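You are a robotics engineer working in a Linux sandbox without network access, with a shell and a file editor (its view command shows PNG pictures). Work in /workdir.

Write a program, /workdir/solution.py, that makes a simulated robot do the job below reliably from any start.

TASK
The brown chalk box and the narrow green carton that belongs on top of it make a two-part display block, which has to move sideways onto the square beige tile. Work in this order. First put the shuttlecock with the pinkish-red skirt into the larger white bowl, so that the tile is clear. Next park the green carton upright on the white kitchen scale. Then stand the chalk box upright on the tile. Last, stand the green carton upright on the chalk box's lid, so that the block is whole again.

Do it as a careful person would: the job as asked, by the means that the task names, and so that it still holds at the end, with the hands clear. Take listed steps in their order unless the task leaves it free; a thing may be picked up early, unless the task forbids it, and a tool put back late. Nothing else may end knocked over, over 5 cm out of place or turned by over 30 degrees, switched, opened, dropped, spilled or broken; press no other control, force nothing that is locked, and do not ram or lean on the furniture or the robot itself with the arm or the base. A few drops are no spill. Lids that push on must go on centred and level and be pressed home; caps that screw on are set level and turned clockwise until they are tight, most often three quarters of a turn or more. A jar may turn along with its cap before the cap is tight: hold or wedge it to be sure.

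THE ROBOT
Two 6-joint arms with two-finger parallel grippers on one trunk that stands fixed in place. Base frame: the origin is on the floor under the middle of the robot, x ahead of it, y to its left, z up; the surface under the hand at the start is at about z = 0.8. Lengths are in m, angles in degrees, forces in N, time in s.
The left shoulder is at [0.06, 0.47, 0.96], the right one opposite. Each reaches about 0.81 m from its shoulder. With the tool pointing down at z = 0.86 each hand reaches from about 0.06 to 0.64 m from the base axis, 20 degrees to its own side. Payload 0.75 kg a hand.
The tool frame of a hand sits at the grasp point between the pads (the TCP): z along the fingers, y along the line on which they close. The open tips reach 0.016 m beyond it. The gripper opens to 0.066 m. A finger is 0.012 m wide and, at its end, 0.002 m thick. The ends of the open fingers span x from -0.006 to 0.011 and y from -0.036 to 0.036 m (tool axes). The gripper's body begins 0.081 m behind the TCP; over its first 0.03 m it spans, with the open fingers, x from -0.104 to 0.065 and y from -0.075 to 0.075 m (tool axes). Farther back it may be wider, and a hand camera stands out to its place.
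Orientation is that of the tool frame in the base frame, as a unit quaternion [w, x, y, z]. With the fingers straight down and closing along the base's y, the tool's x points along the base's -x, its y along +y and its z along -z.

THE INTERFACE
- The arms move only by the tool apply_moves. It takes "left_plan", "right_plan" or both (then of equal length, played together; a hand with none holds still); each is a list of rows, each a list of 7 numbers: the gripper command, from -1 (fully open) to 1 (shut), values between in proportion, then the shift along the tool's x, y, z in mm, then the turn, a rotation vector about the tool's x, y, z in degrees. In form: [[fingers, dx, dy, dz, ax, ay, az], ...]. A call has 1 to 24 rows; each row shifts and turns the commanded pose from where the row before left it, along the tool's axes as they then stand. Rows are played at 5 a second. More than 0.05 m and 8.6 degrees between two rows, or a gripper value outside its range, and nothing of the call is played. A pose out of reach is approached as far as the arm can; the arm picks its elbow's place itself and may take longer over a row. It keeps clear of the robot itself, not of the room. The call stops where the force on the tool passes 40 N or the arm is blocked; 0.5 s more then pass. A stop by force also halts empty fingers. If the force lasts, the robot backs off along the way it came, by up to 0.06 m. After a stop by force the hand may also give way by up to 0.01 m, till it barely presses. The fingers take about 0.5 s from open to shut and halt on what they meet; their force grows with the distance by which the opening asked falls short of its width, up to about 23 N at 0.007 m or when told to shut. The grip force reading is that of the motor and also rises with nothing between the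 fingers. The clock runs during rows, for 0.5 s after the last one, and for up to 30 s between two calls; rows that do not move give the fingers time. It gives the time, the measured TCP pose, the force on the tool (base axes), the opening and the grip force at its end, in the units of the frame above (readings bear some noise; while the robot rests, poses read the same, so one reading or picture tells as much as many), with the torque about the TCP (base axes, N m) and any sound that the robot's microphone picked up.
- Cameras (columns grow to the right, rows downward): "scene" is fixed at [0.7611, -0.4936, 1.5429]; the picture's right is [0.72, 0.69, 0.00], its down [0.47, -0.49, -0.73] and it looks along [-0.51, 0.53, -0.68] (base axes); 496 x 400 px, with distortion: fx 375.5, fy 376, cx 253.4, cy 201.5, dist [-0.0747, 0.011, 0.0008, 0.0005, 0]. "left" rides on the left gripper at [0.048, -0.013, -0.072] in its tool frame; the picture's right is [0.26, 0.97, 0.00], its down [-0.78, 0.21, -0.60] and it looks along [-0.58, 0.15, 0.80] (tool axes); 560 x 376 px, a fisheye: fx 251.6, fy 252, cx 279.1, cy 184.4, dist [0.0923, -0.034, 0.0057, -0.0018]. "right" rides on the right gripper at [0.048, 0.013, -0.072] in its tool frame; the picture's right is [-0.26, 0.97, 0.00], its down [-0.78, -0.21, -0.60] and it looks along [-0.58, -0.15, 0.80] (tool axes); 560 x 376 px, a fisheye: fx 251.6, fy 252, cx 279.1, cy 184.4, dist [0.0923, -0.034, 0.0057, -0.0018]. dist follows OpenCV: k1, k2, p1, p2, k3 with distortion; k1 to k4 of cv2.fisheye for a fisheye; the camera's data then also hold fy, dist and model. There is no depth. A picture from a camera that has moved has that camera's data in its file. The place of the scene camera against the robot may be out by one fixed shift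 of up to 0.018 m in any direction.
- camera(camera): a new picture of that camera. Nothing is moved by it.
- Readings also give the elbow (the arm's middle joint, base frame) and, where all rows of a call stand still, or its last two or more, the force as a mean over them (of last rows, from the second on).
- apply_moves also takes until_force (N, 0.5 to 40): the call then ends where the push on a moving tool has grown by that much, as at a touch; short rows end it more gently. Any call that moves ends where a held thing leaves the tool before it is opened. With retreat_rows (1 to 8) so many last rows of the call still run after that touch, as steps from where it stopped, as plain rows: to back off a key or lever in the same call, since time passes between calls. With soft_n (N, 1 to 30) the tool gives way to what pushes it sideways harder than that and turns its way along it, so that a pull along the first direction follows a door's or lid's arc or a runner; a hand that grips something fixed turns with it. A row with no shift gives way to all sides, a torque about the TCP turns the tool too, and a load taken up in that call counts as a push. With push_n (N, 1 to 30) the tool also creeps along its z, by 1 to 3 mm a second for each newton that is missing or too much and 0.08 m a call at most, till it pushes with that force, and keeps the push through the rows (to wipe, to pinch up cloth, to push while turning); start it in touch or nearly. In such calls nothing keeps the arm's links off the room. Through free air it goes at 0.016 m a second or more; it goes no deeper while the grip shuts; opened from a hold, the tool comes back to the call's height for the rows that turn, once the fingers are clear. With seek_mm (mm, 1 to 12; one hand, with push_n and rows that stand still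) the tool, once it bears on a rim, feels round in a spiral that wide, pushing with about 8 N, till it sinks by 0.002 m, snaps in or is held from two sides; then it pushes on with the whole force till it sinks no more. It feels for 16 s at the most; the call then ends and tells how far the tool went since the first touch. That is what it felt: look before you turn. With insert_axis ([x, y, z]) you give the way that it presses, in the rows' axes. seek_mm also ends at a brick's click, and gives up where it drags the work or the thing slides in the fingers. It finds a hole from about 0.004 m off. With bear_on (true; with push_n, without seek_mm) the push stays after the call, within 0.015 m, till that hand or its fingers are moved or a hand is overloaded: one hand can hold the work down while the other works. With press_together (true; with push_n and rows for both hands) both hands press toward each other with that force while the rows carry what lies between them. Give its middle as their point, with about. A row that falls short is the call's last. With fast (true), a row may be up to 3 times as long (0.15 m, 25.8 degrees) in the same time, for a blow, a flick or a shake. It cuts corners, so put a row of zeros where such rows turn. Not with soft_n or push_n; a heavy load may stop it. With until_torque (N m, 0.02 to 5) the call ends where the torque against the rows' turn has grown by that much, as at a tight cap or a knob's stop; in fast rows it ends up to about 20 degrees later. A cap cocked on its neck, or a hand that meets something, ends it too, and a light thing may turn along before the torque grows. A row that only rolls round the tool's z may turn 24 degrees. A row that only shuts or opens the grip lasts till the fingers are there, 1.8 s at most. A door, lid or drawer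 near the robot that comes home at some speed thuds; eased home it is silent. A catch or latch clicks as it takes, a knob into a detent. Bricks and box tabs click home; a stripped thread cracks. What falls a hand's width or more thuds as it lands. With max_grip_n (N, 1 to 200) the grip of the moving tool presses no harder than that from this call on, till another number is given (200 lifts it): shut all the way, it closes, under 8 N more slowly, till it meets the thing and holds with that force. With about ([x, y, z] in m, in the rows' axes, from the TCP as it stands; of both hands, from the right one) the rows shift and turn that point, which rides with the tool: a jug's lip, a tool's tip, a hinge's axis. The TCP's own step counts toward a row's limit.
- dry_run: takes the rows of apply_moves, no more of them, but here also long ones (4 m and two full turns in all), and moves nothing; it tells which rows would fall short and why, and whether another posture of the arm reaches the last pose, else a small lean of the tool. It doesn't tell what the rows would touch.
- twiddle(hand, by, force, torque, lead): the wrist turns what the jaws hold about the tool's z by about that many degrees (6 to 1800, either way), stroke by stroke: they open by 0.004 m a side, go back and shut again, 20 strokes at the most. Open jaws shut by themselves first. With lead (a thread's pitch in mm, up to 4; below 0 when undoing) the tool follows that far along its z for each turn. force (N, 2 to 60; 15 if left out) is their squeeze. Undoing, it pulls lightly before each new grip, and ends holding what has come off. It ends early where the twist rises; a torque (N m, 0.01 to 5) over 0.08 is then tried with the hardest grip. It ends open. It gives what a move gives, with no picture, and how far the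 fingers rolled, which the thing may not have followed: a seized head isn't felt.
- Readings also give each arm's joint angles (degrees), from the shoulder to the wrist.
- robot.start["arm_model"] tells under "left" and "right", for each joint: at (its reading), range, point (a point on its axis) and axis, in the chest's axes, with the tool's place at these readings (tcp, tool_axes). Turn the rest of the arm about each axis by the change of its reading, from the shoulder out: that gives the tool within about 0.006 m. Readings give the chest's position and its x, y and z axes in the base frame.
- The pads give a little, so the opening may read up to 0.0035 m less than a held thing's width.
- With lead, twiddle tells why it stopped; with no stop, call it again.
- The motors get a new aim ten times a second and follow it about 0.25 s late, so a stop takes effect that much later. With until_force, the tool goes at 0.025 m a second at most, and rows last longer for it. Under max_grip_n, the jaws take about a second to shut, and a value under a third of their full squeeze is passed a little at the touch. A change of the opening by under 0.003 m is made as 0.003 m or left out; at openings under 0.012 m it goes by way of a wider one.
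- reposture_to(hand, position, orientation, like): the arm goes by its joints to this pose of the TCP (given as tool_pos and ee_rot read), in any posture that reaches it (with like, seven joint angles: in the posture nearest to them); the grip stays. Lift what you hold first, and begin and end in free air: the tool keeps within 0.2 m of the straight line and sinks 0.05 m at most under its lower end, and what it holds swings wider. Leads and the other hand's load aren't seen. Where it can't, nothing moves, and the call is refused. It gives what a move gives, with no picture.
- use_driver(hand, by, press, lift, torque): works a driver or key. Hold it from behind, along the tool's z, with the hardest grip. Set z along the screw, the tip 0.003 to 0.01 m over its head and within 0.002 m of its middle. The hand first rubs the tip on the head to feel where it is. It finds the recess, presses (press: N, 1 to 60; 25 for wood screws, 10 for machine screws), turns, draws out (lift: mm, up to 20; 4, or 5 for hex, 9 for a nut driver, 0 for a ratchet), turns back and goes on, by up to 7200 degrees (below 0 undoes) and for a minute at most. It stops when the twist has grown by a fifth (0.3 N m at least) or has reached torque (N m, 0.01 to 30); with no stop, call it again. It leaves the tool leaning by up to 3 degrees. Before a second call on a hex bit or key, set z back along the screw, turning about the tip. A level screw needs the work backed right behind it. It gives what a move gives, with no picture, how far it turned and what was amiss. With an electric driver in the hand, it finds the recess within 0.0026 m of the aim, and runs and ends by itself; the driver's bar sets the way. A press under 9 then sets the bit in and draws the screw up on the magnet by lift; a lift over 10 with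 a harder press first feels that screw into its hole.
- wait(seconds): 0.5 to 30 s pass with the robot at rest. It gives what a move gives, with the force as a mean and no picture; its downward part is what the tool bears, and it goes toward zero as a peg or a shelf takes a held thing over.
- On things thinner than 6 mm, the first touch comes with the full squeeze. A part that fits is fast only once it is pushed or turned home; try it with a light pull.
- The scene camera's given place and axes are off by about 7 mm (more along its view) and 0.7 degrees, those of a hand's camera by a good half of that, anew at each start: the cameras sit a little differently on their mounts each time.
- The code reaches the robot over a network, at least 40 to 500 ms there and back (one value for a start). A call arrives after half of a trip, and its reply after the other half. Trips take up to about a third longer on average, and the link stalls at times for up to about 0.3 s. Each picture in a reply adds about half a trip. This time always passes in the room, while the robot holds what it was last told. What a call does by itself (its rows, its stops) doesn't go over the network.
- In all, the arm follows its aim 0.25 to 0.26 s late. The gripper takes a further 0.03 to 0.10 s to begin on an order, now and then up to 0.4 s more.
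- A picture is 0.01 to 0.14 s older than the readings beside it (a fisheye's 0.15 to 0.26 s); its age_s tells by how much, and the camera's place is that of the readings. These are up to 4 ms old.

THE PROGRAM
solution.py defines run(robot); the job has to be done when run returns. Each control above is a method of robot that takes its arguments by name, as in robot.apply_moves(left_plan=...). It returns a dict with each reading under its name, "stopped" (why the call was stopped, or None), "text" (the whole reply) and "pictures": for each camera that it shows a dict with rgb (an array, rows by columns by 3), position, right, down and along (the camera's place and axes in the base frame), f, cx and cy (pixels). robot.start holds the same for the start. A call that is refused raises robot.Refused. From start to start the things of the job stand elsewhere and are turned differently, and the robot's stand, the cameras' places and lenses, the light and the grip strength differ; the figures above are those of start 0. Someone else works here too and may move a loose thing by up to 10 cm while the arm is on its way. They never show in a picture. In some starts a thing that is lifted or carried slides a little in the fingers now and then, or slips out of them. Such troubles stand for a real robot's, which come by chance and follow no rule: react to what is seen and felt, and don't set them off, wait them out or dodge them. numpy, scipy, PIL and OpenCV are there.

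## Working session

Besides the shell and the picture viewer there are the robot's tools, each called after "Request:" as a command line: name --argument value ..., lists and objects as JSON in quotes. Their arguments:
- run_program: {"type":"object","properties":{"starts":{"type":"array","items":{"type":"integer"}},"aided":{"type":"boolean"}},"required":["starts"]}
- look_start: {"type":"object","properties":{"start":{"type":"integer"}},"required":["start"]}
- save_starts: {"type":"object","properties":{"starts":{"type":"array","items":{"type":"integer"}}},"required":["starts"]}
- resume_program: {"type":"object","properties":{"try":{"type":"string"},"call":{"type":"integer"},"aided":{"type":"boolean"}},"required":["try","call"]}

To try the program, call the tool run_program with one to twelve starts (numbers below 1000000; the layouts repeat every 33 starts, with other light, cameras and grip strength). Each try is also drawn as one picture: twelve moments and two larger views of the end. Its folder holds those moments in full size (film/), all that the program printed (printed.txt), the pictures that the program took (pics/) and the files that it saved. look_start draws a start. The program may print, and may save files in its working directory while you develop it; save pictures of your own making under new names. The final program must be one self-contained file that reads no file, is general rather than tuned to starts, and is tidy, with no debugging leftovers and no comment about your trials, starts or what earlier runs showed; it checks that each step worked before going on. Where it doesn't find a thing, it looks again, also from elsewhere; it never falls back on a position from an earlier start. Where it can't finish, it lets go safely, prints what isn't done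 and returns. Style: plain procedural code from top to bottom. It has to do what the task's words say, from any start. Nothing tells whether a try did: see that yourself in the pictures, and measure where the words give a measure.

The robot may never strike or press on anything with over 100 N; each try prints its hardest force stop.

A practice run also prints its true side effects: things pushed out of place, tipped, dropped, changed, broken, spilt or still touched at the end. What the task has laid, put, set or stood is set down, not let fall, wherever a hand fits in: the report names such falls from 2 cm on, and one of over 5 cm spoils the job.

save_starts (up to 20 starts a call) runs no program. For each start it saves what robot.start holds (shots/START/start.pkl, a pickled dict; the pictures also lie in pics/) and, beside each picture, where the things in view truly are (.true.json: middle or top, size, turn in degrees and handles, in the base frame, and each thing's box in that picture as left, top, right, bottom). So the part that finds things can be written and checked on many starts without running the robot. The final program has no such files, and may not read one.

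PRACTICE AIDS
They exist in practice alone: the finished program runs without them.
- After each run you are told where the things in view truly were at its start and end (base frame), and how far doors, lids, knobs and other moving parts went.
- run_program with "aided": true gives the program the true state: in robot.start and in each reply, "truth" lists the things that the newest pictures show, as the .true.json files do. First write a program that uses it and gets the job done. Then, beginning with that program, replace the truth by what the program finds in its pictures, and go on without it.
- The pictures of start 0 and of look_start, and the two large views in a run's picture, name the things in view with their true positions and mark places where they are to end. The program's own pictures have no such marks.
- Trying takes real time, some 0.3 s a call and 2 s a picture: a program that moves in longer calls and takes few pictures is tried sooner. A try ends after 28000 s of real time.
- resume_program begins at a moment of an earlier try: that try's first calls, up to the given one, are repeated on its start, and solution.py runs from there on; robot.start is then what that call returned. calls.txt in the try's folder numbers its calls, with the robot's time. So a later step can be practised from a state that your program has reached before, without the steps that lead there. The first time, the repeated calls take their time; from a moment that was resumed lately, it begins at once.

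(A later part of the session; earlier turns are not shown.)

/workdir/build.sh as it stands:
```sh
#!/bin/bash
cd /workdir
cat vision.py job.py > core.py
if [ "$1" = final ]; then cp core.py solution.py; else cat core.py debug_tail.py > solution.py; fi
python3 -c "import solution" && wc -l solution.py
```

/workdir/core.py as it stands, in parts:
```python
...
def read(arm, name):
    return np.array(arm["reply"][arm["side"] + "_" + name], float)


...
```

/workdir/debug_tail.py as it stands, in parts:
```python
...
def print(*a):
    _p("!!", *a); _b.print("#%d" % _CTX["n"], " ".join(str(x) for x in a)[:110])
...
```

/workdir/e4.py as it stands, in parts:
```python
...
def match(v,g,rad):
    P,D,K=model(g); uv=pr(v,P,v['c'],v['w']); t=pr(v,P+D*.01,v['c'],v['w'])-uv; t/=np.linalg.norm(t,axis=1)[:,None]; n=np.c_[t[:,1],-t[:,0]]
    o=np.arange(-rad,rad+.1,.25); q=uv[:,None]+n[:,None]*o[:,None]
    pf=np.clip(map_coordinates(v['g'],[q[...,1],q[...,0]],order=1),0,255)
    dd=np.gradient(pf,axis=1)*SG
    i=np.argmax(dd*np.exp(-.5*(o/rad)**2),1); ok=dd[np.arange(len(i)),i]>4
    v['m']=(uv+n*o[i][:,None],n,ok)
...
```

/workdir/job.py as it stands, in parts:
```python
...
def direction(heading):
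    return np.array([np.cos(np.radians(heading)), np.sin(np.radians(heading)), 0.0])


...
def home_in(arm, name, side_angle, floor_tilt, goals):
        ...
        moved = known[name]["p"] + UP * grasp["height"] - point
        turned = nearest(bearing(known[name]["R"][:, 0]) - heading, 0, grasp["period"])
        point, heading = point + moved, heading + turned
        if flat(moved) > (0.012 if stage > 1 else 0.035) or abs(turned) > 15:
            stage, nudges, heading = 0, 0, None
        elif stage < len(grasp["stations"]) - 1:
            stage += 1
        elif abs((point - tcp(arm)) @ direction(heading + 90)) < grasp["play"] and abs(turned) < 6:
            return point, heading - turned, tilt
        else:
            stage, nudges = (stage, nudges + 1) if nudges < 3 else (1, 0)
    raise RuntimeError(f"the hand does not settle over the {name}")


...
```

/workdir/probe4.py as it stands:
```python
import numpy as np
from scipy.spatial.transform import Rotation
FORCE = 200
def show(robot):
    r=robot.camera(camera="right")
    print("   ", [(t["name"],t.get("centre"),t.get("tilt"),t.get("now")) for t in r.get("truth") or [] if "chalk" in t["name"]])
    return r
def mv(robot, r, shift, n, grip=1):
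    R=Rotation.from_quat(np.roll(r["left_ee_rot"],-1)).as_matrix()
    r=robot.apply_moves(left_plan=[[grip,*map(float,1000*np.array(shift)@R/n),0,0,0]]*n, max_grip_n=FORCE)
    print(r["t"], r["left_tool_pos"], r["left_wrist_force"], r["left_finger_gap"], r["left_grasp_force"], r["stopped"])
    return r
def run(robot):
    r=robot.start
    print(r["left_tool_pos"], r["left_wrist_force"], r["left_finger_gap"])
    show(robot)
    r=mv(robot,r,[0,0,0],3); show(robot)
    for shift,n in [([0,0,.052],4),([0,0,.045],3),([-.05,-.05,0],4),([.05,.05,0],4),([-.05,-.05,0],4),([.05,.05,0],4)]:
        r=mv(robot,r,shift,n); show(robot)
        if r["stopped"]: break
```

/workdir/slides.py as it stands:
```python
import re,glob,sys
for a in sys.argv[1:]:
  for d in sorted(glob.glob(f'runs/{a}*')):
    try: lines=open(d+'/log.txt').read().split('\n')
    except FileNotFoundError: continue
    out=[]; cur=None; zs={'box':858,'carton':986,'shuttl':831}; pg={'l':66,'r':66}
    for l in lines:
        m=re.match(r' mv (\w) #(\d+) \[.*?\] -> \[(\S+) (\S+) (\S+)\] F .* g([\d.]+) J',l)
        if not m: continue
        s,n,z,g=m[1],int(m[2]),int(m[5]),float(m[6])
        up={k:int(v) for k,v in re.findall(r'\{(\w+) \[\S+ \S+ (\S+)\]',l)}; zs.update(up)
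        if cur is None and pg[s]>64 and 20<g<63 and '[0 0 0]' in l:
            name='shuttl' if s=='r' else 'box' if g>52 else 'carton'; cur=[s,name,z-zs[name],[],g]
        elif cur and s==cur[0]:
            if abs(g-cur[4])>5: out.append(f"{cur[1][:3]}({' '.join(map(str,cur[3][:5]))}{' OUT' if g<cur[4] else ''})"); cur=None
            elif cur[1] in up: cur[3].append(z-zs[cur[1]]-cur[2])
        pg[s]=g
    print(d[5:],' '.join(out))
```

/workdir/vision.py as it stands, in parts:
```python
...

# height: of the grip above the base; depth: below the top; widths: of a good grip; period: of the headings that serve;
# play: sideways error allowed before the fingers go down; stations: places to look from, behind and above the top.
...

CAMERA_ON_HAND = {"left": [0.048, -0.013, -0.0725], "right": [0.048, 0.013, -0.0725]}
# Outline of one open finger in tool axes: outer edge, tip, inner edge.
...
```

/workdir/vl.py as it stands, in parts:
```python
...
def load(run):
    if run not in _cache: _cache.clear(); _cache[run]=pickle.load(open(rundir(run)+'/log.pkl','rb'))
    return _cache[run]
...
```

```bash
cd /workdir && sed -e 's/^FORCE = 200/FORCE = 15/' -e 's/^    r=mv(robot,r,\[0,0,0\],3); show(robot)/    r=mv(robot,r,[0,0,-0.02],3,-1); show(robot)\n    r=mv(robot,r,[0,0,0],3); show(robot)/' probe4.py > probe5.py && cp probe5.py solution.py && tail -9 solution.py; for r in 009_start18 010_start16 014_start47 019_start103 021_start30 024_start92 024_start94 025_start55 025_start58 025_start63; do echo $r; grep "left the tool\|slipped" runs/$r/printed.txt | cut -c1-110; done; python3 slides.py 01 02 | cut -c1-170
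```

```text
def run(robot):
    r=robot.start
    print(r["left_tool_pos"], r["left_wrist_force"], r["left_finger_gap"])
    show(robot)
    r=mv(robot,r,[0,0,-0.02],3,-1); show(robot)
    r=mv(robot,r,[0,0,0],3); show(robot)
    for shift,n in [([0,0,.052],4),([0,0,.045],3),([-.05,-.05,0],4),([.05,.05,0],4),([-.05,-.05,0],4),([.05,.05,0],4)]:
        r=mv(robot,r,shift,n); show(robot)
        if r["stopped"]: break
009_start18
#76 stand box on tile: stopped in row 1 (left hand): the held thing left the tool; the commanded pose is now t
010_start16
#77 stand box on tile: stopped in row 2 (left hand): the held thing left the tool; the commanded pose is now t
014_start47
#131 stand carton on box: stopped in row 5 (left hand): the held thing left the tool; the commanded pose is no
019_start103
#95 stand box on tile: stopped in row 1 (left hand): the held thing left the tool; the commanded pose is now t
021_start30
stand box on tile: stopped in row 2 (left hand): the held thing left the tool; the commanded pose is now the m
stand box on tile: stopped in row 2 (left hand): the held thing left the tool; the commanded pose is now the m
024_start92
#98 stand box on tile: stopped in row 3 (left hand): the held thing left the tool; the commanded pose is now t
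024_start94
#115 stand box on tile: stopped in row 9 (left hand): the held thing left the tool; the commanded pose is now 
025_start55
#99 stand box on tile: the box has slipped out
025_start58
#100 stand box on tile: the box has slipped out
025_start63
#96 stand box on tile: the box has slipped out
010_start10 shu(0 0 0 0 -1) car(-1 2 0 1 1) box(0 0 0 0 1) car(2 2 3 7 8)
010_start12 shu(0 0 0 -1 -1) car(62 61 45 55 54) box(-1 0 -13 -14 -14)
010_start13 shu(-2 -1 -1 -1 -1) car(0 -1 -1 0 -1) box(0 0 1 1 1) car(1 0 1 3 3)
010_start14 shu(0 0 0 0 -2) car(-2 0 3 4 4) box(-1 0 -1 -2 -1) car(0 0 7 7 8)
010_start16 shu(-1 0 -1 1 1) car(-1 -2 -1 -2 -2) box(0 OUT) box(0 0 6 5 12) car(2 2 -3 -2 -2)
010_start18 shu(-1 0 0 0 0) car(31 32 36 35 34) box(0 0 -3 2 3) car(0 1 -5 -7 -6)
011_start12 shu(-1 -1 -1 -1 0) car(0 -1 13 13 10) box(-1 0 0 -13 -13) car(-1 -1 -2 -16 -15)
011_start17 shu(-1 -1 -2 -2 -3) car(-1 -1 -1 -1 3) box(0 0 0 0 0) car(0 0 0 -1 -1)
011_start19 shu(-1 0 0 0 -1) car(0 0 3 2 4) box(0 0 0 -1 -1) car(2 2 3 5 9)
011_start33 shu(-1 0 0 0 0) car(0 0 0 3 3) box(0 0 -1 -3 -3) car(0 0 -1 -7 -7)
011_start34 shu(-1 -2 -2 -1 0) car(0 0 7 8 7) box(0 0 0 2 2) car(1 0 -1 -8 -8)
011_start35 shu(-1 0 -1 -1 -3) car(0 0 -2 -2 -2) box(0 -1 0 -1 0) car(1 1 1 3 4)
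012_start34 shu(0 -1 0 0 0) car(-1 -1 6 6 6) box(0 -1 -1 2 1) car(-1 0 -2 -10 -11)
012_start36 shu(-1 -1 0 0 -2) car(-1 -1 -1 5 5) box(-1 -1 -1 2 4) car(3 3 4 -1 -1)
012_start37 shu(-1 0 -1 0 1) car(-1 -1 0 0 -1) box(-1 0 0 4 4) car(4 4 6 1 2)
012_start38 shu(-2 -1 -1 -2 -3) car(36 36 36 37 37) box(30 30 30 37 38) car(0 0 1 -2 -2)
012_start39 shu(-1 -1 -1 -2 -3) car(0 -1 1 0 1) box(0 1 0 -1 0) car(1 2 1 1 1)
012_start40 shu(-1 -1 -1 -1 -1) car(-1 -1 -4 -4 -4) box(0 0 0 -1 -2) car(27 26 26 30 29)
013_start41 shu(-1 0 0 0 0) car(0 -1 -1 -1 0) box(0 0 0 -2 -1) car(0 0 0 -2 -2)
013_start42 shu(0 0 0 1 0) car(0 -1 -1 0 -1) box(-1 -1 0 0 -1) car(3 3 5 6 6)
013_start43 shu(0 0 -1 0 -1) car(34 34 31 30 31) box(-1 -1 0 -1 0) car(4 5 6 7 10)
013_start44 shu(0 -1 -1 -2 -1) car(0 0 1 1 0) box(0 -1 -1 -3 -3) car(0 3 0 4 4)
014_start2 shu(-1 -2 -1 -1 -4) car(-1 0 -1 -3 -4) box(0 -1 0 -1 -1) car(0 0 2 2 2)
014_start45 shu(-1 -1 0 0 0) car(0 1 12 12 9) box(0 0 0 -15 -16) car(0 0 -2 -15 -15)
014_start46 shu(0 0 0 0 -1) car(0 -1 -1 -1 -1) box(0 0 1 1 1) car(2 2 4 6 6)
014_start47 shu(-1 0 0 -1 -1) car(0 0 -1 -1 -1) box(-1 -1 -1 -2 -2) car(22 22 OUT) car(5 6 6 6 6)
014_start48 shu(-1 0 -1 1 1) car(-1 -1 -8 -8 -6) box(-1 0 0 -2 -2) car(1 0 0 8 9)
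014_start49 shu(-2 -1 -1 -1 0) car(0 0 0 -1 0) box(-1 -1 -1 0 2) car(0 1 1 -5 -4)
015_start50 shu(1 1 0 0 0) car(-1 -1 -1 -1 -1) box(-1 -1 0 -1 0) car(1 1 0 0 0)
015_start51 shu(-1 0 0 -1 -2) car(25 25 25 33 37) box(-1 0 -1 -3 -4) car(1 1 -5 -5 -5)
015_start52 shu(1 0 0 0 -1) car(-1 -1 -1 -4 -4) box(0 0 1 0 0) car(3 3 5 7 6)
015_start66 shu(0 0 -1 0 0) car(0 -1 0 2 3) box(-1 -1 -1 10 11) car(0 0 -1 -4 -3)
015_start67 shu(-1 -1 -1 -1 0) car(0 -1 7 6 5) box(0 -1 -1 2 2) car(-1 0 -2 -10 -11)
015_start68 shu(0 -1 -1 -1 -2) car(0 0 -1 -3 -3) box(-1 -1 0 -1 0) car(1 1 0 2 2)
015_start69 shu(-1 -1 0 -1 -2) car(0 0 0 6 6) box(-1 -1 -1 3 3) car(4 4 5 0 0)
015_start70 shu(0 0 0 1 1) car(-1 -1 -1 -1 -1) box(-1 -1 -1 4 4) car(1 2 3 -1 -1)
015_start71 shu(-2 -1 -1 -1 -2) car(0 0 0 1 1) box(-1 -1 -1 6 7) car(3 2 4 3 4)
015_start72 shu(0 -1 0 -1 -2) car(-1 0 -1 1 0) box(0 0 0 -1 0) car(2 3 2 2 2)
015_start73 shu(1 0 0 0 1) car(-1 -1 0 -4 -4) box(1 0 1 -1 -1) car(1 1 6 5 5)
015_start74 shu(0 0 -1 0 1) car(-1 -2 -1 0 -1) box(0 -1 0 -2 -2) car(2 2 2 0 0)
016_start75 shu(-1 -1 -1 OUT) shu(0 -1 0 -1 -2) car(-1 -1 54 53 54) box(0 0 1 1 1) car(1 2 56 56 57)
016_start76 shu(0 0 0 OUT) shu() shu() shu()
016_start77 shu(0 0 -1 OUT) shu(-1 -1 0 0 -1) car(-1 46 46 45 47) box(-1 -1 0 -1 -1) car(-1 -1 OUT) car(-1 -2 -5 -5 -4)
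016_start78 shu(-1 0 -1 OUT) shu(0 253 OUT) shu(0 0 -1 0 1) car(34 47 47 49 60) box(0 0 OUT) box(0 0 -1 -1 -9) car(-1 -2 54 53 52)
016_start79 shu(0 0 -1 OUT) shu(0 0 0 1 -2) car(0 0 56 56 56) box(-1 0 OUT) box(-1 -1 0 0 1) car(22 22 56 57 59)
016_start80 shu(-1 -1 -1 OUT) shu(-1 -1 -2 -1 -2)
017_start81 shu(0 0 0 1 1) shu(-1 0 1 2 1) car(0 0 0 4 3) car(54 46 46 49 49) box(0 0 0 -2 -1) car(21 21 25 32 32)
017_start82 shu(0 -1 0 2 2) shu(-1 -1 -1 0 1) car(-1 0 -1 -1 -2) car(6 6 5 5 5) box(0 -1 0 2 2) car(3 2 -4 1 1)
017_start83 shu(0 0 0 0 0) shu(-1 -1 -1 0 -2) car(20 19 19 20 28) car(2 2 2 2 3) box(-1 -1 -1 0 0) car(1 0 2 2 2)
017_start84 shu(0 0 -1 -1 0) shu(0 1 1 1 0) car(-1 -1 -1 2 2) box(0 0 0 -3 -3) car(2 3 -3 -4 -4)
017_start85 shu(0 0 0 -1 0) shu(-1 -1 -1 0 -2) car(0 0 -1 -3 -4) car(2 1 1 -1 -1) box(-1 0 0 -1 -1) car(1 2 4 3 3)
018_start100 shu(0 0 0 0 -1) car(0 -1 6 7 5)
018_start104 shu(-1 -1 -1 -1 -3) shu(-2 -1 -1 -1 -2) car(0 0 1 1 1)
018_start111 shu(0 -1 -1 -2 -2) car(0 -1 10 12 12) car(20 19 30 31 29)
018_start116 shu(0 -1 0 -1 -1) car(0 0 0 1 0)
018_start99 shu(0 -1 -1 -1 -1) car(-1 -1 -1 3 3)
019_start101 shu(-1 -1 -1 -1 -3) car(-1 -1 -2 -3 -3) box(0 -1 -1 -1 0) car(0 0 0 2 2)
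019_start102 shu(-1 -1 0 -1 -2) car(-1 0 0 5 5) box(-1 -1 -2 2 3) car(3 3 4 -1 -1)
019_start103 shu(-1 0 -1 0 0) car(-1 0 -1 7 6) box(-1 0 OUT) box(-1 0 0 0 5) car(28 29 31 32 31)
019_start105 shu(-1 -1 -2 -2 -2) car(-1 0 1 1 1) box(0 0 1 0 0) car(2 2 2 1 2)
024_start57 shu(1 1 1 2 2) car(-1 0 0 7 8) box(-1 -1 0 3 4) car(1 1 -2 5 5)
024_start59 shu(-1 -1 -1 -1 -2) car(0 0 0 -3 -2) box(-1 -1 -2 -1 0) car(-1 0 -1 0 0)
024_start61 shu(0 0 0 1 1) car(-1 0 0 -9 -9) box(0 0 0 -5 -5) car(-1 -3 -5 -1 -1)
024_start62 shu(0 -1 -1 -1 -1) car(0 0 -1 -1 0) box(-1 -1 -1 -1 0) car(1 2 2 3 3)
024_start92 shu(-1 0 0 -1 -2) car(-1 -1 -1 4 5) box(0 OUT) box(1 0 1 1 5 OUT)
024_start94 shu(0 0 0 1 2) car(-1 -1 -1 -11 -10) box(1 36 36 OUT) box(0 0 0 0 -6) car(-1 -2 -6 2 2)
025_start53 shu(-1 0 0 1 -1) car(-1 0 0 -7 -6) box(-1 0 -1 -3 -2) car(2 2 2 7 7)
025_start54 shu(-1 0 0 0 -1) car(19 19 19 17 16) box(26 26 27 24 23) car(0 0 0 -2 -1)
025_start55 shu(-1 0 -1 0 0) car(0 0 0 6 6) box(0 -1 -1) box(-1 -1 -1 3 3) car(2 2 2 -1 0)
025_start56 shu(-1 0 -1 -1 -2) car(-1 -2 -1 -2 -2) box(0 0 0 -1 -2) car(-1 -3 -1 -1 -1)
025_start58 shu(0 0 0 0 -1) car(0 -1 0 -5 -5) box(0 0 -1) box(-1 -1 0 -3 -3) car(1 -1 1 1 1)
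025_start63 shu(0 -1 -1 0 1) car(-1 0 -1 2 2) box(0 0 0) box(-1 -1 0 7 12) car(0 0 2 8 9)
```

Request:
resume_program --try "026_start221" --call 96 --aided true

```text
start 221: the program ran to its end; ended at 175 s after 17 calls; force stops 0; side effects: chalk box is still touched; picture: runs/030_start221/film.png
truly, at the start (base frame, m): pink shuttlecock middle [0.261, -0.062, 0.831], turned -84.0 degrees; mixing bowl middle [0.302, -0.239, 0.834], turned -75.0 degrees; gel carton middle [0.371, 0.092, 0.986], turned -171.0 degrees; kitchen scale pan top [0.318, 0.35, 0.818], turned -90.0 degrees; chalk box middle [0.371, 0.092, 0.858], turned -171.0 degrees; swatch tile middle [0.3, -0.03, 0.806], turned -90.0 degrees; chalk box lid middle [0.371, 0.092, 0.918], turned to -0.0 degrees (shut 0.0, open 170.0); gel carton lid middle [0.371, 0.092, 1.055], turned to -0.0 degrees (shut 0.0, open 170.0); kitchen scale tare button middle [0.214, 0.295, 0.819], slid to -0.0 (shut 0.0, open 0.002); kitchen scale middle [0.3, 0.35, 0.809], turned -90.0 degrees
truly, at the end (base frame, m): pink shuttlecock middle [0.305, -0.239, 0.838], turned -117.0 degrees; mixing bowl middle [0.302, -0.239, 0.834], turned -75.0 degrees; gel carton middle [0.325, 0.353, 0.886], turned -158.0 degrees; kitchen scale pan top [0.318, 0.35, 0.818], turned -90.0 degrees; chalk box middle [0.369, 0.096, 0.93], turned -171.0 degrees; swatch tile middle [0.3, -0.03, 0.806], turned -90.0 degrees; chalk box lid middle [0.371, 0.093, 0.989], turned to -0.0 degrees (shut 0.0, open 170.0); gel carton lid middle [0.325, 0.353, 0.955], turned to -0.0 degrees (shut 0.0, open 170.0); kitchen scale middle [0.3, 0.35, 0.809], turned -90.0 degrees; face mask sachet middle [0.67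, 0.052, 0.802]; face mask sachet middle [0.662, -0.065, 0.804]; blue badminton racket middle [0.711, 0.184, 0.814], turned 110.0 degrees; face mask sachet middle [0.735, 0.022, 0.814]; face mask sachet middle [0.698, -0.14, 0.807]; face mask sachet middle [0.7, -0.14, 0.802]; blue shuttlecock middle [0.604, -0.368, 0.821], turned 25.0 degrees
truly, parts that move: chalk box lid turns from 0 (shut) to 170 (open) degrees: -0 at the start, -0 to -0 on the way, -0 at the end; gel carton lid turns from 0 (shut) to 170 (open) degrees: -0 at the start, -0 to -0 on the way, -0 at the end; kitchen scale tare button slides from 0 (shut) to 2 (open) mm: -0 at the start, -0 to -0 on the way, -0 at the end
[0.3767, 0.0952, 0.8939] [1.1, -1.8, 6.1] 0.0659
    [('chalk box', [0.371, 0.092, 0.858], 0, None), ('chalk box lid', [0.371, 0.092, 0.918], None, -0.0)]
159.7 [0.3768, 0.0959, 0.8744] [0.7, -2.4, 5.9] 0.0659 0.0 None
    [('chalk box', [0.371, 0.092, 0.858], 0, None), ('chalk box lid', [0.371, 0.092, 0.918], None, -0.0)]
162.0 [0.3768, 0.0957, 0.8739] [-1.6, 3.0, 5.8] 0.058 13.8 None
    [('chalk box', [0.371, 0.093, 0.858], 0, None), ('chalk box lid', [0.371, 0.093, 0.918], None, -0.0)]
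164.2 [0.3748, 0.1007, 0.8936] [1.1, -1.6, -14.7] 0.058 13.5 None
    [('chalk box', [0.368, 0.099, 0.879], 3, None), ('chalk box lid', [0.37, 0.096, 0.938], None, -0.0)]
166.1 [0.3747, 0.1016, 0.9385] [0.9, -1.6, -14.2] 0.058 13.1 None
    [('chalk box', [0.368, 0.099, 0.924], 3, None), ('chalk box lid', [0.37, 0.097, 0.983], None, -0.0)]
168.2 [0.3243, 0.0514, 0.961] [-6.7, 17.3, -8.9] 0.058 13.1 None
    [('chalk box', [0.318, 0.048, 0.945], 1, None), ('chalk box lid', [0.319, 0.048, 1.005], None, -0.0)]
170.4 [0.3733, 0.0982, 0.9448] [10.4, -18.6, -6.1] 0.058 12.9 None
    [('chalk box', [0.367, 0.096, 0.93], 3, None), ('chalk box lid', [0.369, 0.093, 0.989], None, -0.0)]
172.5 [0.3245, 0.0513, 0.961] [-6.9, 17.4, -9.4] 0.058 13.2 None
    [('chalk box', [0.318, 0.048, 0.945], 1, None), ('chalk box lid', [0.319, 0.048, 1.005], None, -0.0)]
174.7 [0.3754, 0.0975, 0.9456] [11.4, -20.0, -5.9] 0.058 12.6 None
    [('chalk box', [0.369, 0.096, 0.93], 3, None), ('chalk box lid', [0.371, 0.093, 0.989], None, -0.0)]
```

```bash
cd /workdir && cp final_026.py solution.py && md5sum solution.py
```

```text
abda6a367af14da2fae6e273da2b4909  solution.py
```

```bash
cd /workdir && for r in 009_start18 010_start16 019_start103 024_start92 024_start94; do echo == $r; grep -n "left the tool" runs/$r/log.txt | head -2 | cut -c1-60; n=$(grep -n "left the tool" runs/$r/log.txt | head -1 | cut -d: -f1); sed -n "$((n-6)),$((n))p" runs/$r/log.txt | cut -c1-230; done; cut -c1-60 runs/021_start30/calls.txt | sed -n 80,135p | tr '\n' ';'; echo; cat runs/022_start30/printed.txt runs/023_start30/printed.txt | cut -c1-200; head -3 runs/022_start30/calls.txt runs/023_start30/calls.txt
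```

```text
== 009_start18
79:   TEXT stopped in row 1 (left hand): the held thing left
81:!! stand box on tile: stopped in row 1 (left hand): the h
 mv l #71 [0 0 -7] -> [360 142 922] F [2 0 6] g66.0 J [90 23 72 -105] 
 mv l #72 [0 -1 -29] -> [361 141 893] F [2 -1 6] g66.0 J [92 24 68 -107] 
   TEXT heard: thud
 mv l #73 [0 0 0] -> [360 141 892] F [-1 3 7] g58.0 J [92 24 67 -107] 
 mv l #74 [0 0 52] -> [356 143 915] F [2 -2 -15] g58.0 J [89 23 74 -104]  {box [355 147 881] -137/3}
 mv l #75 [0 0 29] -> [357 142 949] F [2 0 -8] g61.4 J [86 22 79 -102]  {box [358 139 858] -138/0}
   TEXT stopped in row 1 (left hand): the held thing left the tool; the commanded pose is now the measured one
== 010_start16
80:   TEXT stopped in row 2 (left hand): the held thing left
82:!! stand box on tile: stopped in row 2 (left hand): the h
 mv l #72 [-2 -1 -7] -> [319 114 928] F [1 -2 8] g65.9 J [101 -18 56 64] 
 mv l #73 [-2 -1 -8] -> [317 112 920] F [1 -3 7] g65.9 J [102 -18 55 65] 
 mv l #74 [0 1 -28] -> [317 112 892] F [0 -2 7] g65.9 J [104 -19 50 66] 
   TEXT heard: thud
 mv l #75 [0 0 0] -> [318 113 891] F [-2 3 4] g58.1 J [104 -20 50 67] 
 mv l #76 [0 0 52] -> [314 119 916] F [2 -1 -15] g58.1 J [101 -18 58 64]  {box [313 109 883] -7/3}
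   TEXT stopped in row 2 (left hand): the held thing left the tool; the commanded pose is now the measured one
== 019_start103
98:   TEXT stopped in row 1 (left hand): the held thing left
100:!! stand box on tile: stopped in row 1 (left hand): the 
 mv l #90 [0 -1 -29] -> [357 111 890] F [2 -4 6] g66.0 J [97 -22 54 84] N0 
   TEXT heard: thud
 mv l #91 [0 0 0] -> [357 112 889] F [2 -4 8] g58.1 J [97 -22 53 84] N13 
 mv l #92 [0 0 52] -> [352 117 911] F [0 1 -14] g58.1 J [94 -20 61 81] N13  {box [356 120 881] -168/3}
 mv l #93 [0 0 30] -> [354 116 941] F [-2 1 -16] g58.1 J [91 -20 66 78] N13  {box [357 119 910] -168/3}
 mv l #94 [0 0 35] -> [355 114 983] F [-1 1 -9] g52.0 J [86 -19 72 76] N0  {box [362 114 858] -169/0}
   TEXT stopped in row 1 (left hand): the held thing left the tool; the commanded pose is now the measured one
== 024_start92
101:   TEXT stopped in row 3 (left hand): the held thing lef
103:!! stand box on tile: stopped in row 3 (left hand): the 
 mv l #93 [-1 1 -12] -> [464 93 928] F [4 -1 6] g66.0 J [78 42 61 -86] N0 
 mv l #94 [0 0 -7] -> [464 92 921] F [4 -1 6] g66.0 J [78 43 60 -87] N0 
 mv l #95 [-1 0 -29] -> [463 92 891] F [2 -1 5] g66.0 J [80 45 57 -90] N0 
   TEXT heard: thud
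 mv l #96 [0 0 0] -> [464 92 890] F [-6 4 4] g58.0 J [80 45 57 -90] N14 
 mv l #97 [0 0 52] -> [459 96 905] F [1 -1 -15] g58.0 J [78 41 62 -84] N14  {box [458 96 873] 83/3}
   TEXT stopped in row 3 (left hand): the held thing left the tool; the commanded pose is now the measured one
== 024_start94
119:   TEXT heard: thud | stopped in row 9 (left hand): the 
121:!! stand box on tile: stopped in row 9 (left hand): the 
 mv l #110 [0 0 -29] -> [444 104 895] F [3 -4 7] g66.0 J [90 -30 46 54] N0 
   TEXT heard: thud
 mv l #111 [0 0 0] -> [443 103 894] F [-5 5 4] g57.8 J [90 -30 46 54] N15 
 mv l #112 [0 0 52] -> [438 111 909] F [0 0 -16] g57.8 J [87 -28 53 50] N15  {box [433 114 872] 171/2}
 mv l #113 [0 0 38] -> [438 108 947] F [1 1 -15] g59.2 J [83 -25 59 46] N13  {box [432 113 875] 171/3}
 mv l #114 [0 0 165] -> [440 107 1138] F [-19 22 -22] g59.2 J [46 -21 90 33] N13  {box [438 108 1066] 169/2}
   TEXT heard: thud | stopped in row 9 (left hand): the held thing left the tool; the commanded pose is now the measured one
80 131.5 s apply_moves;81 131.9 s camera;82 134.3 s apply_moves;83 134.6 s camera;84 136.8 s apply_moves;85 138.0 s apply_moves;86 139.3 s apply_moves;87 140.7 s apply_moves;88 142.6 s apply_moves;89 144.3 s apply_moves;90 146.3 s apply_moves;91 148.0 s apply_moves;92 149.9 s apply_moves;93 153.0 s apply_moves;94 154.7 s apply_moves;95 159.1 s apply_moves;96 159.5 s camera;97 167.8 s apply_moves;98 168.1 s camera;99 170.8 s apply_moves;100 171.1 s camera;101 173.3 s apply_moves;102 173.6 s camera;103 175.9 s apply_moves;104 176.2 s camera;105 178.4 s apply_moves;106 178.7 s camera;107 180.7 s apply_moves;108 181.8 s apply_moves;109 183.1 s apply_moves;110 184.7 s apply_moves;111 186.6 s apply_moves;112 188.2 s apply_moves;113 190.3 s apply_moves;114 192.0 s apply_moves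;115 193.8 s apply_moves;116 196.9 s apply_moves;117 198.5 s apply_moves;118 202.9 s apply_moves;119 203.3 s camera;120 211.3 s apply_moves;121 211.7 s camera;122 214.8 s apply_moves;123 215.2 s camera;124 217.2 s apply_moves;125 217.6 s camera;126 220.0 s apply_moves;127 220.3 s camera;128 222.5 s apply_moves;129 222.9 s camera;130 224.9 s apply_moves;131 226.0 s apply_moves;132 227.2 s apply_moves;133 229.0 s apply_moves;134 230.7 s apply_moves;135 232.3 s apply_moves;
[0.3734, 0.1648, 0.9224] 0.058 13.5 [0.1, 0.6, -16.5] [([0.371, 0.167, 0.885], 3)]
Traceback (most recent call last):
  File "solution.py", line 6, in run
    show(robot.camera(camera="scene"))
    ~~~~^^^^^^^^^^^^^^^^^^^^^^^^^^^^^^
  File "solution.py", line 3, in show
    print(r["left_tool_pos"], r["left_finger_gap"], r["left_grasp_force"], r["left_wrist_force"], [(t["centre"],t["tilt"]) for t in b])
          ~^^^^^^^^^^^^^^^^^
KeyError: 'left_tool_pos'
[0.3756, 0.1625, 0.9567] 0.0285 0.0 [3.1, -1.2, 0.5] [([0.369, 0.17, 0.858], 0)]
None None None None [([0.369, 0.17, 0.858], 0)]
[0.3755, 0.1626, 0.9565] 0.0 17.7 [1.5, -0.9, 0.6] [([0.369, 0.17, 0.858], 0)]
None None None None [([0.369, 0.17, 0.858], 0)]
[0.3754, 0.1627, 0.9563] 0.0 18.1 [0.6, -0.9, 0.7] [([0.369, 0.17, 0.858], 0)]
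None None None None [([0.369, 0.17, 0.858], 0)]
==> runs/022_start30/calls.txt <==
1 2.4 s apply_moves
2 4.8 s apply_moves
3 5.2 s camera

==> runs/023_start30/calls.txt <==
1 2.4 s apply_moves
2 4.8 s apply_moves
3 5.2 s camera
```

```bash
cd /workdir && python3 - <<'EOF'
import re,glob
tot=0;th=0
for d in sorted(glob.glob('runs/01[0-9]*')+glob.glob('runs/02[45]*')):
    try: L=open(d+'/log.txt').read().split('\n')
    except FileNotFoundError: continue
    out=[]
    pg=66
    for i,l in enumerate(L):
        m=re.match(r' mv l #(\d+) \[.*?\] -> \[(\S+) (\S+) (\S+)\] F .* g([\d.]+) J',l)
        if not m: continue
        g=float(m[5])
        if pg>64 and 52<g<63 and '[0 0 0]' in l:
            t='thud' in L[i-1]
            tot+=1; th+=t
            out.append(f"z{m[4]}{'T' if t else ''}")
        pg=g
    print(d[5:],*out,end=' | ')
print(); print(tot,th)
EOF
cat debug_tail.py | head -90
```

```text
010_start10 z901T | 010_start12 z905T | 010_start13 z893T | 010_start14 z893T | 010_start16 z891T z891 | 010_start18 z892T | 011_start12 z904T | 011_start17 z892T | 011_start19 z895T | 011_start33 z892T | 011_start34 z890 | 011_start35 z892T | 012_start34 z889T | 012_start36 z892 | 012_start37 z889T | 012_start38 z889T | 012_start39 z894T | 012_start40 z895T | 013_start41 z894T | 013_start42 z896T | 013_start43 z901T | 013_start44 z891T | 014_start2 z892T | 014_start45 z906T | 014_start46 z894T | 014_start47 z893T | 014_start48 z900T | 014_start49 z890T | 015_start50 z891T | 015_start51 z891T | 015_start52 z894T | 015_start66 z892T | 015_start67 z889 | 015_start68 z894T | 015_start69 z892T | 015_start70 z888T | 015_start71 z892T | 015_start72 z894T | 015_start73 z894T | 015_start74 z895T | 016_start75 z896T | 016_start76 | 016_start77 z890T | 016_start78 z911T z906 | 016_start79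 z895T z894 | 016_start80 | 017_start81 z897T | 017_start82 z890T | 017_start83 z894T | 017_start84 z894T | 017_start85 z896T | 018_start100 | 018_start104 | 018_start111 | 018_start116 | 018_start99 | 019_start101 z894T | 019_start102 z891T | 019_start103 z889T z889 | 019_start105 z895T | 024_start57 z892T | 024_start59 z890T | 024_start61 z894T | 024_start62 z896T | 024_start92 z890T z903 | 024_start94 z894T z902 | 025_start53 z897T | 025_start54 z894T | 025_start55 z892T z892 | 025_start56 z893T | 025_start58 z890T z892 | 025_start63 z895T z896 | 
74 62


# ---- DEBUG (not part of the final program) ----
import pickle as _pickle, copy as _copy, traceback as _tb, builtins as _b
np.set_printoptions(precision=1, suppress=True, linewidth=200)
_LOG, _T, _CTX, _LINES = [], {}, {"step": ""}, []
_NM = {"box": "chalk box", "carton": "gel carton", "tile": "swatch tile", "scale": "kitchen scale", "bowl": "mixing bowl", "shuttlecock": "pink shuttlecock"}
def _p(*a): _LINES.append(" ".join(str(x) for x in a))
def print(*a):
    _p("!!", *a); _b.print("#%d" % _CTX["n"], " ".join(str(x) for x in a)[:110])
def _i(v): return "[" + " ".join("%d" % round(x) for x in v) + "]"
def _note(r):
    for t in r.get("truth") or []:
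        if "centre" in t and "yaw" in t:
            old = _T.get(t["name"])
            if old is not None and t["name"] in _NM.values() and np.linalg.norm(np.subtract(old["centre"], t["centre"])) > 0.0025:
                _CTX["true"] = _CTX.get("true", "") + " {%s %s %.0f/%d}" % (t["name"].split()[-1][:6], _i(np.array(t["centre"]) * 1e3), t["yaw"], t["tilt"])
                if np.linalg.norm(np.subtract(old["centre"], t["centre"])) > 0.015 and _CTX.get("load") != t["name"]: print("JUMP", t["name"], old["centre"], old["yaw"], "->", t["centre"], t["yaw"], "tilt", t["tilt"])
            _T[t["name"]] = t
def _base(n):
    o = _T.get(_NM[n])
    if o is None: return None
    if n == "shuttlecock":
        return np.array(o["centre"]) + 0.022 * direction(o["yaw"] + 103) - 0.019 * UP, o["yaw"] + 103
    return np.array([*o["centre"][:2], o["foot_top_z"][0]]), o["yaw"] + (90 if n == "scale" else 0)
def _show(n, pose):
    b = _base(n)
    err = "" if b is None else "err %s %.0f" % (_i((pose["p"] - b[0]) * 1e3), nearest(bearing(pose["R"][:, 0]) - b[1], 0, SHAPES[n]["period"]))
    return "%s %s %.0f/%.0f e%.2f f%.2f sh%.2f m%.2f %s" % (n, _i(pose["p"] * 1e3), bearing(pose["R"][:, 0]), np.degrees(np.arccos(min(1, pose["R"][2, 2]))), pose["edges"], pose["fill"], pose["shown"], pose["match"], err)
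_move, _look, _find, _search, _run = move, look, find, search, run
def move(arm, shift, *a, **k):
    _CTX["load"] = arm["load"] and _NM[arm["load"]["name"]]
    try: _move(arm, shift, *a, **k)
    finally:
        _p(" mv", arm["side"][0], "#%d" % _CTX["n"], _i(shift * 1e3), "->", _i(read(arm, "tool_pos") * 1e3), "F", _i(read(arm, "wrist_force")), "g%.1f" % (1e3 * read(arm, "finger_gap")), "J", _i(read(arm, "joint angles")[3:]), "N%.0f" % read(arm, "grasp_force"), _CTX.pop("true", ""))
def look(arm):
    v = _look(arm)
    _CTX["look"] = {"side": arm["side"], "n": _CTX["n"], "picture": v["picture"], "tcp": v["tcp"], "tool": v["axes"] @ arm["mount"][0].T, "gap": float(read(arm, "finger_gap")), "mount": arm["mount"], "table": arm["table"], "T": dict(_T)}
    return v
def search(view, lean, slack, guess, radius):
    pose = _search(view, lean, slack, guess, radius)
    if _CTX["pose"] is None or pose["merit"] > _CTX["pose"]["merit"]: _CTX["pose"], _CTX["guess"] = pose, guess
    return pose
def find(arm, view, name, guesses, radius, slack):
    lean, _CTX["pose"] = arm["lean"], None
    pose = _find(arm, view, name, guesses, radius, slack)
    guess = _CTX["guess"]
    _LOG.append(dict(_CTX["look"], name=name, guess=guess, radius=radius, slack=slack, lean=lean, pose=_CTX["pose"], ok=pose is not None, free=np.packbits(view["free"] > 0.5)))
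    _p("FIND", len(_LOG) - 1, arm["side"][0], "r%.2f" % radius, "lean", Rotation.from_matrix(_CTX["pose"]["lean"]).as_rotvec(degrees=True)[:2], _show(name, _CTX["pose"]), "" if pose else "REJECTED")
    return pose
class _Proxy:
    def __init__(self, robot): self._r = robot; self.start = robot.start; self.Refused = robot.Refused; _CTX["n"] = 0; _note(robot.start)
    def __getattr__(self, name):
        def call(**k):
            r = getattr(self._r, name)(**k); _CTX["n"] += 1; _note(r)
            extra = [l for l in r.get("text", "").split("\n") if l and not l.startswith(("t:", "left_", "right_", "chest", "truth", "left joints allow", "right joints allow", "stops so far"))]
            if extra and name != "camera": _p("   TEXT", " | ".join(extra)[:200])
            return r
        return call
def run(robot):
    try: _run(_Proxy(robot))
    finally:
        _pickle.dump(_LOG, open("log.pkl", "wb")); open("log.txt", "w").write("\n".join(_LINES) + "\n")
```

```bash
cd /workdir && python3 - <<'EOF'
import pickle,glob,numpy as np
out=[]
for d in sorted(glob.glob('runs/01[2-9]*')+glob.glob('runs/02[45]*')):
    try: L=pickle.load(open(d+'/log.pkl','rb'))
    except FileNotFoundError: continue
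    c=[e for e in L if e['name']=='box' and e['side']=='left' and e['tcp'][2]<0.96 and e['ok']]
    if c:
        e=c[-1]; t=e['pose']['lean']@e['tool']
        tilt=np.degrees(np.arccos(-t[2,2]))
        roll=np.degrees(np.arcsin(t[2,1]))
        out.append((round(tilt),round(roll,1),d[5:]))
print(sorted(out))
EOF
python3 -c "
from PIL import Image
a=Image.open('runs/030_start221/film/'+sorted(__import__('os').listdir('runs/030_start221/film'))[1]); print(a.size)
"; ls runs/030_start221/film runs/030_start221/pics | tail -42 | tr '\n' ' '
```

```text
[(21, np.float64(-1.5), '024_start92'), (21, np.float64(0.3), '016_start77'), (22, np.float64(-1.4), '015_start70'), (22, np.float64(-1.2), '012_start38'), (22, np.float64(-0.9), '015_start71'), (22, np.float64(-0.9), '025_start56'), (22, np.float64(-0.7), '012_start37'), (22, np.float64(-0.4), '014_start47'), (22, np.float64(-0.3), '012_start36'), (22, np.float64(-0.3), '015_start50'), (22, np.float64(-0.3), '015_start51'), (22, np.float64(-0.3), '019_start105'), (22, np.float64(-0.2), '014_start2'), (22, np.float64(0.0), '012_start39'), (22, np.float64(0.0), '014_start49'), (22, np.float64(0.0), '015_start72'), (22, np.float64(0.0), '015_start74'), (22, np.float64(0.1), '013_start44'), (22, np.float64(0.1), '019_start103'), (22, np.float64(0.2), '017_start82'), (22, np.float64(0.3), '017_start84'), (22, np.float64(0.4), '014_start46'), (22, np.float64(0.4), '024_start57'), (22, np.float64(0.6), '013_start43'), (22, np.float64(0.7), '016_start79'), (22, np.float64(1.3), '012_start40'), (23, np.float64(-1.1), '025_start55'), (23, np.float64(-0.9), '019_start101'), (23, np.float64(-0.8), '017_start83'), (23, np.float64(-0.8), '025_start58'), (23, np.float64(-0.7), '025_start54'), (23, np.float64(-0.7), '025_start63'), (23,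 np.float64(-0.4), '015_start68'), (23, np.float64(-0.4), '015_start73'), (23, np.float64(-0.4), '024_start62'), (23, np.float64(-0.3), '019_start102'), (23, np.float64(-0.2), '015_start69'), (23, np.float64(0.1), '013_start41'), (23, np.float64(0.2), '015_start52'), (23, np.float64(0.4), '017_start85'), (28, np.float64(-0.8), '024_start94'), (29, np.float64(-0.1), '016_start78'), (29, np.float64(1.4), '017_start81'), (30, np.float64(-0.4), '024_start61'), (30, np.float64(-0.1), '016_start75'), (30, np.float64(0.0), '013_start42'), (32, np.float64(-0.6), '015_start66'), (32, np.float64(-0.5), '014_start48'), (35, np.float64(-0.6), '025_start53'), (36, np.float64(-2.2), '015_start67'), (36, np.float64(-0.9), '012_start34'), (46, np.float64(-0.8), '024_start59')]
(640, 400)
runs/030_start221/film: 00_156s.png 01_156s.png 02_165s.png 03_165s.png 04_165s.png 05_165s.png 06_175s.png 07_175s.png 08_175s.png 09_175s.png 10_175s.png 11_175s.png  runs/030_start221/pics: 123_right.json 123_right.png 125_right.json 125_right.png 127_right.json 127_right.png 129_right.json 129_right.png 132_right.json 132_right.png 134_right.json 134_right.png 136_right.json 136_right.png 138_right.json 138_right.png 141_right.json 141_right.png 
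```

```bash
cd /workdir && python3 -c "
from PIL import Image, ImageDraw
im=Image.new('RGB',(600*3,600))
for i,(n,b) in enumerate([('pics/123_right',(230,110,430,310)),('pics/127_right',(230,110,430,310)),('film/02_165s',(280,80,480,280))]):
    p=Image.open(f'runs/030_start221/{n}.png').convert('RGB').crop(b).resize((600,600),Image.BICUBIC)
    ImageDraw.Draw(p).text((5,5),n,fill=(255,255,0))
    im.paste(p,(600*i,0))
im.save('m221c.png')
"
```

```text
(no output)
```

View /workdir/m221c.png

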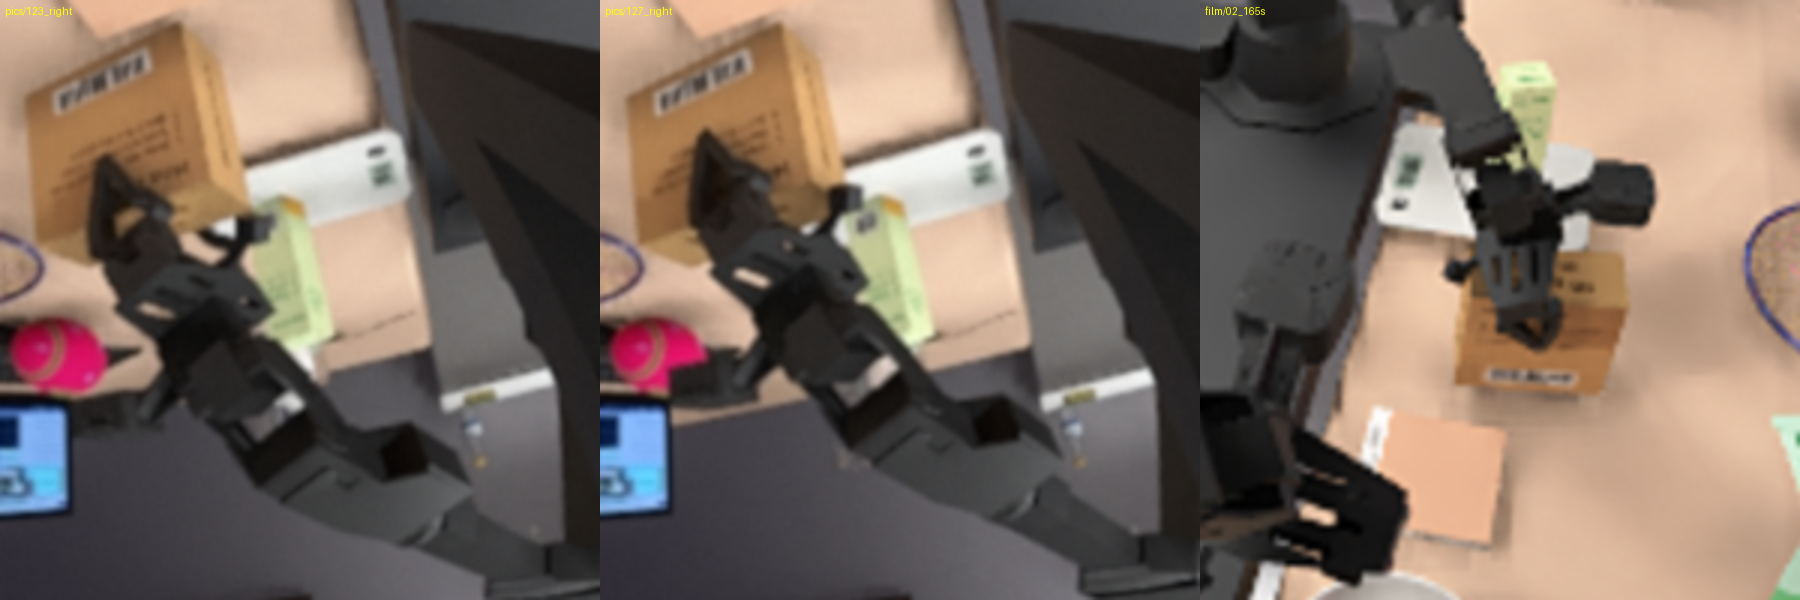

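```bash
cd /workdir && cp job.py job_026.py && cp vision.py vision_026.py && python3 - <<'EOF'
v=open('vision.py').read()
old=v[v.index("# height: of the grip above the base"):v.index("CAMERA_ON_HAND")]
new='''# height: of the grip above the base; depth: below the top; short: of the middle, so that the hand's camera clears it;
# widths: of a good grip; play: sideways error allowed before the fingers go down; period: of the headings that serve;
# stations: places to look from, behind and above the top.
GRASPS = {
    "shuttlecock": {"height": 0.023, "depth": 0.012, "short": 0.0, "widths": (0.02, 0.04), "play": 0.008, "period": 180,
                    "stations": [(0.03, 0.115), (0.005, 0.045)]},
    "carton": {"height": 0.082, "depth": 0.055, "short": 0.0, "widths": (0.033, 0.05), "play": 0.005, "period": 90,
               "stations": [(0.10, 0.07), (0.04, 0.05), (0.015, 0.033)]},
    "box": {"height": 0.076, "depth": 0.042, "short": 0.007, "widths": (0.053, 0.063), "play": 0.0011, "period": 180,
            "stations": [(0.09, 0.095), (0.007, 0.07), (0.007, 0.047), (0.007, 0.027)]},
}

'''
open('vision.py','w').write(v.replace(old,new))
j=open('job.py').read()
j=j.replace("            return point, heading - turned, tilt\n","            return point - grasp[\"short\"] * direction(heading), heading - turned, tilt\n")
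open('job.py','w').write(j)
EOF
diff job.py job_026.py; ./build.sh; awk 'length>120' vision.py job.py
```

```text
198c198
<             return point - grasp["short"] * direction(heading), heading - turned, tilt
---
>             return point, heading - turned, tilt
976 solution.py
```

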